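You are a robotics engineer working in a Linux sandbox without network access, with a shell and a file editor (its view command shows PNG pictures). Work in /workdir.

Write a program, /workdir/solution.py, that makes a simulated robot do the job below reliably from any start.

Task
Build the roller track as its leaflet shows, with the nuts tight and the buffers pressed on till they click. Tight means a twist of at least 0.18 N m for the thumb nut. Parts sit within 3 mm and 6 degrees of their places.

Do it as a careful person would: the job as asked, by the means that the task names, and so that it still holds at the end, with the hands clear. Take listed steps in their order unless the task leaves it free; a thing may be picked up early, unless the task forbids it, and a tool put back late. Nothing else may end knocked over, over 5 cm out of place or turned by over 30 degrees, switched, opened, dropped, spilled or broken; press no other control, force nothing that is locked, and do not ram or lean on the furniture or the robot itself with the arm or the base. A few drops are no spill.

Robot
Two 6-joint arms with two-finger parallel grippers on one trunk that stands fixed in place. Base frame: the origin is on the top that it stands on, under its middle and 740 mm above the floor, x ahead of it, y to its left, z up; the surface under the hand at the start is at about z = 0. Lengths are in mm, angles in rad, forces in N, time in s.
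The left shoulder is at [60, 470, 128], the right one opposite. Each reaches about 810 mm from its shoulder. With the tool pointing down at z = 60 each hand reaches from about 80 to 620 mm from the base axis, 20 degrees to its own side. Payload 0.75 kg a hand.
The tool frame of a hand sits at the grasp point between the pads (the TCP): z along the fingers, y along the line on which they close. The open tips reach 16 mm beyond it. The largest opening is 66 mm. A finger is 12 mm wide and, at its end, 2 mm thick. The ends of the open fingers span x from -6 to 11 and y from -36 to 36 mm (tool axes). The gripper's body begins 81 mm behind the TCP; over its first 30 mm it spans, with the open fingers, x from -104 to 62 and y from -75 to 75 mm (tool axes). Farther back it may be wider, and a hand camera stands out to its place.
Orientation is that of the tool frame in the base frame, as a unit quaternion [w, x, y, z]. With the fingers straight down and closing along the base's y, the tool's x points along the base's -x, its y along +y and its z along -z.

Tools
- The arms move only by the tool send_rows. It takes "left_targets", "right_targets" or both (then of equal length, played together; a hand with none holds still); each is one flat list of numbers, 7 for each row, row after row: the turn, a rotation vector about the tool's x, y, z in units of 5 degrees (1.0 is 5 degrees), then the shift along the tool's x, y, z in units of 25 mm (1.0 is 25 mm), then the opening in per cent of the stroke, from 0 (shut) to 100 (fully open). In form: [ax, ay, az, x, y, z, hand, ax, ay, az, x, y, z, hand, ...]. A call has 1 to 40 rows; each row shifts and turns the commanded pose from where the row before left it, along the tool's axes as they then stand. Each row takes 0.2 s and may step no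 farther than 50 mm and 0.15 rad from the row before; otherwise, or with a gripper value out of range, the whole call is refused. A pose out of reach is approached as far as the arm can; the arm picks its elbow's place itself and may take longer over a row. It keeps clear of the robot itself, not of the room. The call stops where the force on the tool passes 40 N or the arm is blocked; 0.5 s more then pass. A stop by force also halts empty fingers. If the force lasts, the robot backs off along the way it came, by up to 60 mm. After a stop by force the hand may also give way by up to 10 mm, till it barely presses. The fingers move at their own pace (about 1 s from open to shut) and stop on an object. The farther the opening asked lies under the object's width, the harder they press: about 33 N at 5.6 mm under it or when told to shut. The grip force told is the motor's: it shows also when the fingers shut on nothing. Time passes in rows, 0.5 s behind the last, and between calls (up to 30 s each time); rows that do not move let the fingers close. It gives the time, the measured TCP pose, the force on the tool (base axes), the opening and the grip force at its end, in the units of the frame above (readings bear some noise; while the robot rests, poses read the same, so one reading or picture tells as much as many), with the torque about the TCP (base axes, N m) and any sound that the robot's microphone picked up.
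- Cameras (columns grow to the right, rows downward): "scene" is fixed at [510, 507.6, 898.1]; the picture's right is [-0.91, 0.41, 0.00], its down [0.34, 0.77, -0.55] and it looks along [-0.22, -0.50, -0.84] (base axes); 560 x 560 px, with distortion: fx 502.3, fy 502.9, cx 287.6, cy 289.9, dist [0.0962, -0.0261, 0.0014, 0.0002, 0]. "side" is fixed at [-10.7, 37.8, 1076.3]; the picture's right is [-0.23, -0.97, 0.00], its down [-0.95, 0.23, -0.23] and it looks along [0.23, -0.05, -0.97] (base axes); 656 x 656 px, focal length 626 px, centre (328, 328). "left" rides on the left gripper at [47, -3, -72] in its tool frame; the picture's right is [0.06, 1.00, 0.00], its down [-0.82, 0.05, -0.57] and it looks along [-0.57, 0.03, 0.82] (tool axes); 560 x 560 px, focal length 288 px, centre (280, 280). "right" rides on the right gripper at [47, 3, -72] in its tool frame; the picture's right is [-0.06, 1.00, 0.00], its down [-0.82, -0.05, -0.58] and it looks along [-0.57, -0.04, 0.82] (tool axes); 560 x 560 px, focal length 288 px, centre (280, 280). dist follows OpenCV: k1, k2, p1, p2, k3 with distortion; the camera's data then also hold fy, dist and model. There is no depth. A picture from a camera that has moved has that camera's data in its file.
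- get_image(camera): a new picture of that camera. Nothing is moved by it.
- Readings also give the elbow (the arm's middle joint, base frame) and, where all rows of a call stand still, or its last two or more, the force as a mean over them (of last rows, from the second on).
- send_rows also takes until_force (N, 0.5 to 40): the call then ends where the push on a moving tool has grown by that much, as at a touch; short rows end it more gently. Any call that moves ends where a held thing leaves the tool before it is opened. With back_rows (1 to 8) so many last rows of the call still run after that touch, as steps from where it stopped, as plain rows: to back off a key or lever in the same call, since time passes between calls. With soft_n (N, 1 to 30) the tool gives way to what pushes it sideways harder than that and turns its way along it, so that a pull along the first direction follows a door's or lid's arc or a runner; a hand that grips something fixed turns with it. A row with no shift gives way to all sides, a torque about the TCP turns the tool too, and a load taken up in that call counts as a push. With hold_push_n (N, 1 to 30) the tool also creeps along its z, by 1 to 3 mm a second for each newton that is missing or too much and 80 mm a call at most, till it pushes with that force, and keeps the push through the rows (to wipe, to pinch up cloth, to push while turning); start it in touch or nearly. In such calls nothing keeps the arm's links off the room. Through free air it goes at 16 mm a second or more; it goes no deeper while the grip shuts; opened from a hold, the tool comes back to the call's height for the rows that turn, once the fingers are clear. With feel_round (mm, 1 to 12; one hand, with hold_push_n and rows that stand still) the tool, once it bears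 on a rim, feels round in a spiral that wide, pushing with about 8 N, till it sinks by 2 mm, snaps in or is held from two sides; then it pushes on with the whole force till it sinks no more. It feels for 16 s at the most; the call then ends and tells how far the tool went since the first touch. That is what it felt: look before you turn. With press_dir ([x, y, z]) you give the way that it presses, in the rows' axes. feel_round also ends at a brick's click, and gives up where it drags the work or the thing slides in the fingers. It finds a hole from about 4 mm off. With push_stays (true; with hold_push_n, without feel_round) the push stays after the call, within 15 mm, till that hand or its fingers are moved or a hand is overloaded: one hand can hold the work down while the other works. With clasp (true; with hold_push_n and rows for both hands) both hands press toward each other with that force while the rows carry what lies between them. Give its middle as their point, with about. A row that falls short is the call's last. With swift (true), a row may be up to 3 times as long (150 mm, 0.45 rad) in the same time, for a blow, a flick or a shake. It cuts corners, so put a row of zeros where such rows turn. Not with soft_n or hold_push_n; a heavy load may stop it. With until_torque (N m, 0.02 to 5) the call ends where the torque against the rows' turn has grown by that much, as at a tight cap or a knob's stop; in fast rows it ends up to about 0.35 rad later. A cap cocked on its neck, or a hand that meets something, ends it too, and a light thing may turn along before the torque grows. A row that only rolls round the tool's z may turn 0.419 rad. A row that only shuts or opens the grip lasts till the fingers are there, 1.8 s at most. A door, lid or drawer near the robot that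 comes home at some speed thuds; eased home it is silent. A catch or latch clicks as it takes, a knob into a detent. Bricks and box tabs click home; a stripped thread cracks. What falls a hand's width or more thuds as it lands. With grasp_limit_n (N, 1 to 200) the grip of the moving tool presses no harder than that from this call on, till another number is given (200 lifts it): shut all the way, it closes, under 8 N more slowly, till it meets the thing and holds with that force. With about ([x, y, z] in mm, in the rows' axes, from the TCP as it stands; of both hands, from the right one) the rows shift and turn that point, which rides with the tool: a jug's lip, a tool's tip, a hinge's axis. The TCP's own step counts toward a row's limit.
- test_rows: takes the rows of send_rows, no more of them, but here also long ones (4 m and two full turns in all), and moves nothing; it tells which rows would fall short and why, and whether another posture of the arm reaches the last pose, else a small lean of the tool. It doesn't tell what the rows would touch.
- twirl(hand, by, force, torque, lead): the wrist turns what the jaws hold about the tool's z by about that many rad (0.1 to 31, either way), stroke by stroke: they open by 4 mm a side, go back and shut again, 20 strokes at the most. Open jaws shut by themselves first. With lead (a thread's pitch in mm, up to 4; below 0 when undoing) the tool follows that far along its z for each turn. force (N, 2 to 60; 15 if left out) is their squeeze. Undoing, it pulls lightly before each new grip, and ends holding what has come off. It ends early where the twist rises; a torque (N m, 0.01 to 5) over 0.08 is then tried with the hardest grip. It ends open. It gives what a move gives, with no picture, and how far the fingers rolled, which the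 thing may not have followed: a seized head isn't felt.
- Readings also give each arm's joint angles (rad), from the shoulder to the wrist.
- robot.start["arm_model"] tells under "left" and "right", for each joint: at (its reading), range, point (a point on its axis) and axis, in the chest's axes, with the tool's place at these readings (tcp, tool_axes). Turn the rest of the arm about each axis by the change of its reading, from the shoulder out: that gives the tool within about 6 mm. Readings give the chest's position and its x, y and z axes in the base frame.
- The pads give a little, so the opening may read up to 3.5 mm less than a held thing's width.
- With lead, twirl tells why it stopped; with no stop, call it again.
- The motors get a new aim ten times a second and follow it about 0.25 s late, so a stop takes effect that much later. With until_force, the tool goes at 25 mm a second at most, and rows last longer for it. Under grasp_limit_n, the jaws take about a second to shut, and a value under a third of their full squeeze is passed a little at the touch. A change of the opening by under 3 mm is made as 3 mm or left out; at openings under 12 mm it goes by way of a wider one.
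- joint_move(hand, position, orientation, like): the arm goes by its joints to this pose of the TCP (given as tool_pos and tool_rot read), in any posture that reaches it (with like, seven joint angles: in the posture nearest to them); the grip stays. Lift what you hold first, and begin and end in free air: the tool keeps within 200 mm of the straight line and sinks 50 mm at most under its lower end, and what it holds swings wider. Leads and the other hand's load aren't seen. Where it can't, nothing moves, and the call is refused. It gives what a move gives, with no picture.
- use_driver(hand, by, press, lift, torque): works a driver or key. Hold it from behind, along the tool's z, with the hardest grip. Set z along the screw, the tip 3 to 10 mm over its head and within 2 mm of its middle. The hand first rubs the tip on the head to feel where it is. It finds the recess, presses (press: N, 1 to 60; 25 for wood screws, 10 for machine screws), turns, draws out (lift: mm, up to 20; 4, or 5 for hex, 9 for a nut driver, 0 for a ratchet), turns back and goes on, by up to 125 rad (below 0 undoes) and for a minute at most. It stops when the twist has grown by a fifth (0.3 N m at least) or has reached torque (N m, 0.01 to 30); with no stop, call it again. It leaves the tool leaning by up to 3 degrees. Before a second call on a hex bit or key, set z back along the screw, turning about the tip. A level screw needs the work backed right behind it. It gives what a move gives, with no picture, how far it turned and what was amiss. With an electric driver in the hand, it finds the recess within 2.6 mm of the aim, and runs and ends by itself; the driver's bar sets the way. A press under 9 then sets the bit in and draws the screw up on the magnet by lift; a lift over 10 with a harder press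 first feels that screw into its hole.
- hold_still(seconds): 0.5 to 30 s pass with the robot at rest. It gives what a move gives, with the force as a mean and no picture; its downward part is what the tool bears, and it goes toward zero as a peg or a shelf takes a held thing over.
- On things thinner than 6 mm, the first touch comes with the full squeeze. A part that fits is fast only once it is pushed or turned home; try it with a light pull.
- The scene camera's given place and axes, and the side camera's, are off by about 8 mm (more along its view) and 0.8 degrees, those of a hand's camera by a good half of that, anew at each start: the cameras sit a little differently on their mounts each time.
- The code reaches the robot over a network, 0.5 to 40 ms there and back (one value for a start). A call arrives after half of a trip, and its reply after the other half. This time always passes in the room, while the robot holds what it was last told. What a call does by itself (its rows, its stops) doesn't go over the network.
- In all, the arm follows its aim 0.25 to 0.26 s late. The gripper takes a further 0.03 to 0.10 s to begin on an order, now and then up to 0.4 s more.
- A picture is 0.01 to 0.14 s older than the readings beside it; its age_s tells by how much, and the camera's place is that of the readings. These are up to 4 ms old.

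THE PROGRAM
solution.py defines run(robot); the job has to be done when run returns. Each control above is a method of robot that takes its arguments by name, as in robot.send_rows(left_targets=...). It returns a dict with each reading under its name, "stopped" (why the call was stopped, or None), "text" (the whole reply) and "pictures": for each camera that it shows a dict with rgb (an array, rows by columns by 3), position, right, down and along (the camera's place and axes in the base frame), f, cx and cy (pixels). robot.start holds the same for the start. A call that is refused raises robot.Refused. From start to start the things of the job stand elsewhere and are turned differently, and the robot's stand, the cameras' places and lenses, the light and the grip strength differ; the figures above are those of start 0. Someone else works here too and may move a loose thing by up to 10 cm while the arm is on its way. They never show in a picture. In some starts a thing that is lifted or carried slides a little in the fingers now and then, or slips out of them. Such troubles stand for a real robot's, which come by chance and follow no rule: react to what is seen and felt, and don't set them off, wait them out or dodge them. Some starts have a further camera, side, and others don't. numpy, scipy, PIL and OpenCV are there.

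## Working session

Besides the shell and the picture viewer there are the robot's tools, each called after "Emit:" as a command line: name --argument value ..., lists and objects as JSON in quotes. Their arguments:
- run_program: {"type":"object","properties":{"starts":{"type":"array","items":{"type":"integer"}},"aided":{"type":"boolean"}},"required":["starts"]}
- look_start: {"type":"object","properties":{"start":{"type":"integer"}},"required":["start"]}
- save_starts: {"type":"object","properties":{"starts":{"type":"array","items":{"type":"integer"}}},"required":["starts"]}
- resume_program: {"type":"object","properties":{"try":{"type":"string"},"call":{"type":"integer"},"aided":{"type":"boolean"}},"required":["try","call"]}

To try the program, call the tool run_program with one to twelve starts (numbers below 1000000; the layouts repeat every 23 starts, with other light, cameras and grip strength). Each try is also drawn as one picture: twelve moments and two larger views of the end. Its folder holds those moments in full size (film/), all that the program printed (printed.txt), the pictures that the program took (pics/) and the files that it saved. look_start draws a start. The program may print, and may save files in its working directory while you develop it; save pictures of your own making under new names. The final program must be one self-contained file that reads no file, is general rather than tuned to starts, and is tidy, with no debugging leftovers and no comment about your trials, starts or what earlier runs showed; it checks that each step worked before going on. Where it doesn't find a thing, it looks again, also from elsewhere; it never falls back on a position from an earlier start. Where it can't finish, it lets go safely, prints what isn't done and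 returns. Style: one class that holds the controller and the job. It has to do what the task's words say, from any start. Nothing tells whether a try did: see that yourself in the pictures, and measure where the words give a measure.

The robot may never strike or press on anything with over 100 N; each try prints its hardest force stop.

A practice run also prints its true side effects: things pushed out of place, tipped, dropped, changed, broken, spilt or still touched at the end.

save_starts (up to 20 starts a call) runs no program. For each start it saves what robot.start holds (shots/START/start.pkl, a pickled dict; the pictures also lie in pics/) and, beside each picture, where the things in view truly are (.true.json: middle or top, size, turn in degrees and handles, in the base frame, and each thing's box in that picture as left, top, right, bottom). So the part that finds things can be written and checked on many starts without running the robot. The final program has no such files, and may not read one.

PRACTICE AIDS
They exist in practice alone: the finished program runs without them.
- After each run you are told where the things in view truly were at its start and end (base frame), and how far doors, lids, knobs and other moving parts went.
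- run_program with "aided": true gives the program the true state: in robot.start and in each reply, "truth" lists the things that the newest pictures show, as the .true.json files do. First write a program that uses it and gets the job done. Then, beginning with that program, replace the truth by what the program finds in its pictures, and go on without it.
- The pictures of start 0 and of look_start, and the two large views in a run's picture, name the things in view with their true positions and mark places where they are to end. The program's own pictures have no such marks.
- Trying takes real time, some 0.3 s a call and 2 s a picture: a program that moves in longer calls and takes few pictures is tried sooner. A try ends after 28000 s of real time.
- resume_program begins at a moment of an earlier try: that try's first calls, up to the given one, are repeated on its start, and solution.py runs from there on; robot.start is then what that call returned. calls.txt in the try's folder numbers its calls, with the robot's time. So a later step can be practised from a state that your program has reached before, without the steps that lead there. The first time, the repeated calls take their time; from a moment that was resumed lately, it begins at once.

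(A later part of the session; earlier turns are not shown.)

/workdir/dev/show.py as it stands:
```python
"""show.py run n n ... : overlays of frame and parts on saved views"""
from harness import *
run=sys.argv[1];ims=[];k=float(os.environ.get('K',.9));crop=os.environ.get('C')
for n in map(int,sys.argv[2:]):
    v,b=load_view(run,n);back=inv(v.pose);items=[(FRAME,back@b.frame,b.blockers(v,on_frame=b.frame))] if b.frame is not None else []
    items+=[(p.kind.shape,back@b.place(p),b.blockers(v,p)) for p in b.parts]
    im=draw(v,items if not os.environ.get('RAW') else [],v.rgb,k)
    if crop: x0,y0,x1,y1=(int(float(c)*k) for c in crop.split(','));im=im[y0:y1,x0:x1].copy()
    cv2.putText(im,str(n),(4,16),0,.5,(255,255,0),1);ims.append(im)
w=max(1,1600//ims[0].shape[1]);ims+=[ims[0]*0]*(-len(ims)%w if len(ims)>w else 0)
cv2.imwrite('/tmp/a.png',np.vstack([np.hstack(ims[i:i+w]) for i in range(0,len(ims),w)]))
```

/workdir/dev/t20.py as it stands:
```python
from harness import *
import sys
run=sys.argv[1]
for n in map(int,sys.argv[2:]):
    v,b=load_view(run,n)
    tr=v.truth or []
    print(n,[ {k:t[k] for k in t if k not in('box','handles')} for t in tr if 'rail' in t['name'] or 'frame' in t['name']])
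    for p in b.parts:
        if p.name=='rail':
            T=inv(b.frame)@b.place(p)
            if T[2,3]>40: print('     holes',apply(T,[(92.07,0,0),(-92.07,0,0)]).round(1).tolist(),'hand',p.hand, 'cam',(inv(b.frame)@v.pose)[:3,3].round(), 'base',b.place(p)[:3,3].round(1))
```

```bash
cd /workdir/runs/020_start7; grep -v ' settle \| grip \| frame \| part ' log.txt | cut -c1-170 | head -150
```

```text
== checkpoint 395 t=521.5 real=0 cpu=0 rail
  plan rail at [428. -43.   9.] right cost 1.3 tilt 0 direct
    [429] lower False F [-1.5, 1.0, 19.5] h 15.4
  [431] send_rows {'hold_push_n': 6, 'feel_round': 2, 'press_dir': [0.024384818380291887, 0.030726146542690493, 0.9992303460920295]} STOPPED stopped in row 1 (right hand)
    [434] lower False F [1.1, 1.1, 11.9] h 10.5
  [436] send_rows {'hold_push_n': 6, 'feel_round': 2, 'press_dir': [0.0701404734103741, 0.027368189151564713, 0.9971616199053858]} STOPPED stopped in row 1 (right hand): 
    [437] lower True F [0.5, 0.2, 2.2] h 0.2
    [437] home True F [0.5, 0.2, 2.2] h 0.2
    [440] SITS rail True [1.  0.6 0.9]
== checkpoint 440 t=578.0 real=71 cpu=5 rail
  plan rail at [476. -38.   9.] right cost 1.9 tilt 10 direct
    [477] lower False F [0.4, 0.8, 14.4] h 15.5
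  [479] send_rows {'hold_push_n': 6, 'feel_round': 2, 'press_dir': [-0.1726484017704231, -0.036089613866070354, 0.984322136872435]} STOPPED stopped in row 1 (right hand):
    [482] lower True F [-2.8, -2.7, 4.0] h 1.2
    [482] home True F [-2.8, -2.7, 4.0] h 1.2
    [486] SITS rail True [-1.3  0.7  2. ]
    [486] SITS thumb nut False [-72.5 -69.9 -68.6]
== checkpoint 486 t=632.6 real=134 cpu=9 thumb nut
  plan thumb nut at [144. -72.   9.] right cost 0.9 tilt 0 direct
    [509] lower True F [-2.8, -11.2, 2.9] h 7.1
    [509] roll room [-2.8  2.8]
    [511] roll 3.20 False twist 0.03 lag 0.019 w 24.3 nut z [np.float64(82.7)]
    [517] roll 5.60 False twist 0.06 lag 0.016 w 24.7 nut z [np.float64(83.3)]
    [525] roll 5.56 False twist 0.08 lag 0.004 w 24.7 nut z [np.float64(82.6)]
    [533] roll 5.59 False twist 0.07 lag 0.008 w 24.3 nut z [np.float64(81.5)]
    [541] roll 5.59 False twist 0.06 lag 0.013 w 24.3 nut z [np.float64(80.5)]
    [550] roll 5.56 False twist 0.06 lag 0.014 w 24.3 nut z [np.float64(79.2)]
    [557] roll 5.60 False twist 0.04 lag 0.017 w 24.3 nut z [np.float64(78.4)]
  [569] send_rows {'until_torque': 0.11} STOPPED stopped in row 11 (right hand): the torque grew by the amount asked; the commanded pose is now the measured one []
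    [569] roll 5.56 True twist -0.10 lag 0.000 w 25.1 nut z [np.float64(77.1)]
    [576] roll 0.04 False twist -0.02 lag 0.028 w 24.7 nut z [np.float64(76.9)]
    [577] roll 0.04 False twist 0.02 lag 0.030 w 24.3 nut z [np.float64(76.9)]
    [578] roll 0.04 False twist 0.14 lag 0.035 w 24.3 nut z [np.float64(76.9)]
    [579] roll 0.04 False twist 0.24 lag 0.042 w 23.9 nut z [np.float64(76.9)]
    [580] roll 0.01 False twist 0.24 lag 0.040 w 23.9 nut z [np.float64(76.9)]
    [581] roll 0.01 False twist 0.25 lag 0.046 w 23.9 nut z [np.float64(76.9)]
    [582] roll 0.01 False twist 0.27 lag 0.049 w 23.9 nut z [np.float64(76.9)]
    [583] roll 0.01 False twist 0.30 lag 0.050 w 23.9 nut z [np.float64(76.9)]
    [584] roll 0.01 False twist 0.33 lag 0.047 w 24.3 nut z [np.float64(76.9)]
    [584] home True F [-1.5, -5.1, 0.7] h 0.2
    [588] SITS thumb nut True [ 0.8 -0.2 -0.5]
    [588] SITS thumb nut False [205.  -40.8 -68.4]
== checkpoint 588 t=776.9 real=301 cpu=16 thumb nut
  plan thumb nut at [ 339. -343.    9.] right cost 0.9 tilt 0 direct
    [611] lower True F [1.6, 1.6, 7.4] h 7.3
    [611] roll room [-2.8  2.8]
    [613] roll 3.50 False twist 0.02 lag 0.008 w 24.3 nut z [np.float64(83.1)]
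    [622] roll 5.60 False twist 0.07 lag 0.011 w 24.3 nut z [np.float64(83.3)]
    [628] roll 5.58 False twist 0.02 lag 0.010 w 24.7 nut z [np.float64(82.1)]
    [634] roll 5.60 False twist 0.03 lag 0.014 w 24.7 nut z [np.float64(81.0)]
    [640] roll 5.58 False twist 0.00 lag 0.009 w 24.7 nut z [np.float64(80.3)]
    [646] roll 5.58 False twist 0.03 lag 0.005 w 24.7 nut z [np.float64(79.5)]
    [653] roll 5.58 False twist 0.02 lag 0.000 w 24.3 nut z [np.float64(78.3)]
  [665] send_rows {'until_torque': 0.11} STOPPED stopped in row 9 (right hand): the torque grew by the amount asked; the commanded pose is now the measured one []
    [665] roll 5.58 True twist -0.11 lag 0.000 w 24.7 nut z [np.float64(77.6)]
    [671] roll 0.04 False twist 0.24 lag 0.036 w 25.8 nut z [np.float64(76.9)]
    [672] roll 0.01 False twist 0.27 lag 0.041 w 25.8 nut z [np.float64(76.9)]
    [673] roll 0.01 False twist 0.29 lag 0.044 w 25.8 nut z [np.float64(76.9)]
    [674] roll 0.01 False twist 0.30 lag 0.043 w 25.8 nut z [np.float64(76.9)]
    [674] home True F [1.9, 1.9, 0.2] h -0.2
    [678] SITS thumb nut True [0.6 0.2 0.5]
    [678] SITS thumb nut False [537.5  66.6 -67.8]
== checkpoint 678 t=908.0 real=447 cpu=23 thumb nut
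  plan thumb nut at [ 298. -493.    9.] right cost 1.2 tilt 0 direct
  !! mishap [684] RuntimeError: the thumb nut isn't where it was ['mount:1598', 'advance:1584', 'pick:1382', 'grasp:1359', 'sense_part:1330']
    [688] SITS thumb nut False [482.3  90.3 -67.8]
== checkpoint 688 t=924.0 real=459 cpu=25 thumb nut
  plan thumb nut at [ 320. -437.    9.] right cost 1.2 tilt 0 direct
    [720] lower True F [0.2, 0.0, 13.8] h 7.5
    [720] roll room [-2.8  2.8]
    [722] roll 3.30 False twist 0.01 lag 0.006 w 24.3 nut z [np.float64(81.4)]
    [729] roll 5.61 False twist 0.04 lag 0.011 w 24.3 nut z [np.float64(82.4)]
    [735] roll 5.58 False twist 0.03 lag 0.006 w 24.7 nut z [np.float64(81.8)]
    [742] roll 5.58 False twist 0.03 lag 0.004 w 24.7 nut z [np.float64(81.0)]
    [748] roll 5.59 False twist 0.01 lag 0.013 w 24.3 nut z [np.float64(80.6)]
    [755] roll 5.59 False twist 0.05 lag 0.013 w 24.7 nut z [np.float64(79.5)]
    [767] roll 5.58 False twist 0.03 lag 0.003 w 24.7 nut z [np.float64(78.4)]
  [773] send_rows {'until_torque': 0.11} STOPPED stopped in row 9 (right hand): the torque grew by the amount asked; the commanded pose is now the measured one []
    [773] roll 5.59 True twist -0.14 lag 0.000 w 24.7 nut z [np.float64(77.4)]
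    [781] roll 0.04 False twist 0.24 lag 0.035 w 23.9 nut z [np.float64(76.9)]
    [782] roll 0.01 False twist 0.23 lag 0.036 w 23.9 nut z [np.float64(76.9)]
    [783] roll 0.01 False twist 0.28 lag 0.038 w 23.9 nut z [np.float64(76.9)]
    [784] roll 0.01 False twist 0.29 lag 0.035 w 23.9 nut z [np.float64(76.9)]
    [784] home True F [-2.5, -5.7, 0.4] h 0.5
    [788] SITS thumb nut False [ 0.4 -3.7  0.5]
  !! mishap [788] RuntimeError: the thumb nut isn't home ['mount:1598', 'advance:1588', 'leave:1546']
    [788] SITS thumb nut False [ 0.4 -3.7  0.5]
== checkpoint 788 t=1067.6 real=645 cpu=32 thumb nut
  plan thumb nut at [208.  40.  77.] left cost 1.0 tilt 0 direct
  [804] send_rows {} STOPPED stopped in row 6 (left hand): the held thing left the tool; the commanded pose is now the measured one []
  !! mishap [804] RuntimeError: the left arm was stopped: stopped in row 6 (left hand): the held thing left the tool; the commanded pose is now the measured one ['mount:1
    [805] SITS thumb nut False [552.7 114.  -67.1]
== checkpoint 805 t=1094.8 real=672 cpu=34 thumb nut
  plan thumb nut at [ 356. -505.    9.] right cost 1.4 tilt 0 direct
== checkpoint 821 t=1123.2 real=704 cpu=39 thumb nut
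  plan thumb nut at [280. -98. 190.] right cost 0.8 tilt 0 direct
  !! mishap [941] RuntimeError: the thumb nut won't go in ['mount:1598', 'advance:1587', 'set_in:1451']
== checkpoint 941 t=1213.6 real=910 cpu=45 thumb nut
  plan thumb nut at [207.  43.  93.] right cost 1.1 tilt 1 direct
  !! mishap [1062] RuntimeError: the thumb nut won't go in ['mount:1598', 'advance:1587', 'set_in:1451']
== checkpoint 1062 t=1303.2 real=1147 cpu=51 thumb nut
  plan thumb nut at [206.  42.  93.] right cost 1.2 tilt 1 direct
  !! mishap [1167] RuntimeError: the thumb nut slipped out ['mount:1598', 'advance:1587', 'set_in:1445', 'sense_held:1417', 'check_hold:1351']
  [1175] send_rows {}   ['heard: thud']
Traceback (most recent call last):
  File "solution.py", line 10, in run
    b.build();b.checkpoint('end')
    ~~~~~~~^^
  File "/workdir/dev/main.py", line 1622, in build
    self.mount(name, seat)
    ~~~~~~~~~~^^^^^^^^^^^^
  File "/workdir/dev/main.py", line 1598, in mount
    self.advance(part, seat)
    ~~~~~~~~~~~~^^^^^^^^^^^^
  File "/workdir/dev/main.py", line 1574, in advance
    self.search(part)
    ~~~~~~~~~~~^^^^^^
  File "/workdir/dev/main.py", line 1187, in search
    raise LookupError(f"the {part.name} can't be found")
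LookupError: the thumb nut can't be found

== checkpoint 1226 t=1506.7 real=1466 cpu=69 failed
```

```bash
cd /workdir/dev; export OMP_NUM_THREADS=1; awk '/\[68[89]\]/,/\[821\]/' ../runs/020_start7/log.txt | grep -v ' roll ' | cut -c1-150 | head -70; ls ../runs/020_start7/v | sort -n | awk -F. '$1>690 && $1<830{printf "%s ",$1}'; python t20.py 020_start7 788 | head -1 | cut -c1-200
```

```text
    [688] part 0.81/58 True d [-0.5 -0.7 -0.1  0.  -0.   0. ]
    [688] part 0.13/51 False d [-4.3  1.7 -0.5 -0.3 -0.7  0. ]
    [688] SITS thumb nut False [482.3  90.3 -67.8]
== checkpoint 688 t=924.0 real=459 cpu=25 thumb nut
  plan thumb nut at [ 320. -437.    9.] right cost 1.2 tilt 0 direct
    [690] part 0.80/58 True d [-0.1  0.1  0.1 -0.  -0.   0. ]
    [691] settle 1x miss [-0.  -0.9 -0.8] rot [ 0.3 -0.2 -0.1] F [0.5, 0.6, 2.0]
    [692] part 0.80/58 True d [ 0.1  0.1  0.1 -0.1 -0.  -0. ]
    [700] settle 8x miss [-0.4 -0.2 -1.7] rot [ 0.4 -0.5 -0.1] F [3.8, -0.2, -1.5]
    [705] grip 0.86/42 d [-0.4 -0.   0.5  0.  -0.9  0. ] w 25.8 in frame [-118.   -72.    96.5]
    [705] frame 0.72/48 d [ 0.1  1.6  0.   0.1 -0.  -0.1]
    [708] settle 3x miss [0.3 0.2 0.3] rot [ 0.1 -0.5 -0.1] F [-1.5, -5.8, -1.1]
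    [709] grip 0.87/41 d [ 0.   0.   0.1  0.  -0.8 -0. ] w 25.8 in frame [-120.6  -78.4   93.1]
    [709] frame 0.84/44 d [-0.1 -0.5  0.5  0.   0.1 -0.1]
    [716] settle 7x miss [-0.2  0.4 -1.4] rot [ 0.1 -1.   0. ] F [-1.9, -6.7, -0.9]
    [718] grip 0.91/40 d [ 0.3 -0.1 -0.2  0.  -1.7  0. ] w 23.9 in frame [-121.2  -77.9   83.5]
    [718] frame 0.88/42 d [-0.5 -0.1 -1.  -0.2 -0.1 -0.1]
    [720] lower True F [0.2, 0.0, 13.8] h 7.5
    [725] part 0.72/57 True d [-0.2 -0.8  1.   2.1  0.5 -0. ]
    [727] settle 2x miss [-0.4  0.1 -0.4] rot [-0.1  0.   0. ] F [2.7, 6.3, 0.6]
    [732] part 0.72/57 True d [-2.3 -1.  -0.6  0.1  0.1 -0. ]
    [733] settle 1x miss [-0.2  0.1  0.3] rot [-0.2 -0.1  0.5] F [2.0, 7.1, 0.6]
    [738] part 0.79/57 True d [-0.1  0.2 -0.7  1.5  0.4  0. ]
    [740] settle 2x miss [-0.3  0.5  2.4] rot [-0.1 -0.2 -0.4] F [1.8, 6.5, 1.3]
    [745] part 0.79/57 True d [ 0.1  0.3 -0.5  1.7  1.   0. ]
    [746] settle 1x miss [-0.1 -0.1  2.2] rot [-0.1 -0.6  0.4] F [2.5, 6.0, 0.9]
    [751] part 0.83/57 True d [-0.2  0.2 -1.1  0.1 -0.1  0. ]
    [753] settle 2x miss [-0.5 -0.   1.8] rot [-0.3 -0.6  0.1] F [1.6, 1.3, -1.0]
    [758] part 0.79/57 True d [-0.  -0.  -1.1  0.1  0.  -0. ]
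    [765] settle 7x miss [0.5 0.1 0.7] rot [-0.5 -0.5  0.1] F [2.0, 8.3, 0.4]
    [770] part 0.84/57 True d [ 0.1 -0.  -0.9  0.  -0.   0. ]
    [771] settle 1x miss [ 0.7 -0.   1.5] rot [ 0.  -0.8  0.3] F [1.8, 8.0, 0.7]
  [773] send_rows {'until_torque': 0.11} STOPPED stopped in row 9 (right hand): the torque grew by the amount asked; the commanded pose is now the mea
    [776] part 0.81/57 True d [ 0.1 -0.2 -0.5 -0.  -0.   0. ]
    [779] settle 3x miss [-0.3  0.7  0.4] rot [-0.1  0.  -0. ] F [-2.6, -7.7, -2.3]
    [784] home True F [-2.5, -5.7, 0.4] h 0.5
    [788] frame 0.71/53 d [ 0.7  3.  -0.2  0.2  0.   1.2]
    [788] part 0.85/57 True d [-0.3 -0.   0.1 -0.   0.  -0. ]
    [788] SITS thumb nut False [ 0.4 -3.7  0.5]
  !! mishap [788] RuntimeError: the thumb nut isn't home ['mount:1598', 'advance:1588', 'leave:1546']
    [788] SITS thumb nut False [ 0.4 -3.7  0.5]
== checkpoint 788 t=1067.6 real=645 cpu=32 thumb nut
  plan thumb nut at [208.  40.  77.] left cost 1.0 tilt 0 direct
    [793] part 0.82/58 True d [ 0.6  0.6  0.5  0.  -0.   0. ]
    [795] settle 2x miss [-0.2  0.5  0.4] rot [ 0.2 -0.  -0.3] F [0.0, -0.8, 2.2]
    [796] part 0.83/58 True d [-0.2 -0.6  0.4 -0.  -0.1  0. ]
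    [800] settle 4x miss [0.6 0.1 2.4] rot [-0.1  0.3 -0.1] F [0.4, 0.9, 0.7]
  [804] send_rows {} STOPPED stopped in row 6 (left hand): the held thing left the tool; the commanded pose is now the measured one []
  !! mishap [804] RuntimeError: the left arm was stopped: stopped in row 6 (left hand): the held thing left the tool; the commanded pose is now the me
    [805] SITS thumb nut False [552.7 114.  -67.1]
== checkpoint 805 t=1094.8 real=672 cpu=34 thumb nut
  plan thumb nut at [ 356. -505.    9.] right cost 1.4 tilt 0 direct
    [809] part 0.82/57 True d [ 0.  -0.   0.1 -0.  -0.   0. ]
    [810] settle 1x miss [-0.4  0.2 -2. ] rot [-0.1  0.3 -0.1] F [0.7, 0.7, 1.6]
    [811] part 0.80/58 True d [ 0.1  0.1  0.1 -0.  -0.1  0. ]
    [814] settle 3x miss [ 0.4 -0.6  1.7] rot [ 0.1  0.  -0.2] F [0.7, -0.1, 1.2]
    [819] grip 0.81/10 d [0. 0. 0. 0. 0. 0.] w 24.3 in frame [-117.6  -73.3   95.6]
  !! mishap [819] RuntimeError: the frame isn't where it was ['mount:1598', 'advance:1587', 'set_in:1441', 'sense_held:1421', 'sense_frame:1322']
== checkpoint 821 t=1123.2 real=704 cpu=39 thumb nut
  plan thumb nut at [280. -98. 190.] right cost 0.8 tilt 0 direct
    [823] grip 0.90/35 d [-1.9  0.2 -0.8  0.  -0.5 -0. ] w 24.3 in frame [-122.8  -75.7  113. ]
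    [823] frame 0.79/42 d [ 0.3 -0.1 -0.   0.1  0.1  0. ]
    [824] settle 1x miss [-0.2 -0.3 -2. ] rot [-0.1  0.2  0.4] F [-0.2, -1.2, 3.5]
    [825] grip 0.88/10 d [ 0.  0.  0. -0. -0. -0.] w 24.3 in frame [-120.9  -77.8   95.5]
    [825] frame 0.74/36 d [ 0.3 -0.1  0.  -0.   0.  -0.2]
    [833] settle 8x miss [ 0.2 -1.3 -4.7] rot [0.  0.7 0.1] F [-2.9, -0.2, 12.7]
    [835] grip 0.00/0 d [ 0.  0.  0. -0. -0. -0.] w 24.3 in frame [-122.1  -77.9   93. ]
    [835] frame 0.78/33 d [ 0.2 -0.1 -0.1 -0.  -0.   0. ]
    [837] grip 0.00/0 d [ 0.  0.  0. -0. -0. -0.] w 24.3 in frame [-122.4  -77.6   93.3]
    [837] frame 0.66/35 d [-0.8 -0.1 -0.  -0.   0.1 -0.1]
692 705 709 718 725 732 738 745 751 758 770 776 788 793 796 809 811 819 821 823 825 788 [{'name': 'track frame', 'centre': [292.0, -77.0, 38.0], 'size': [337.0, 174.0, 76.0], 'yaw': -87.0, 'tilt': 0, 'foot_top_z': [0.0, 76.0]}, {'name': 'guide rail', 'centre': [213.0, -52.0, 59.0], '
```

```bash
cd /workdir/dev; export OMP_NUM_THREADS=1; K=0.95 python show.py 020_start7 705 718 776 788 793 819
```

```text
(no output)
```

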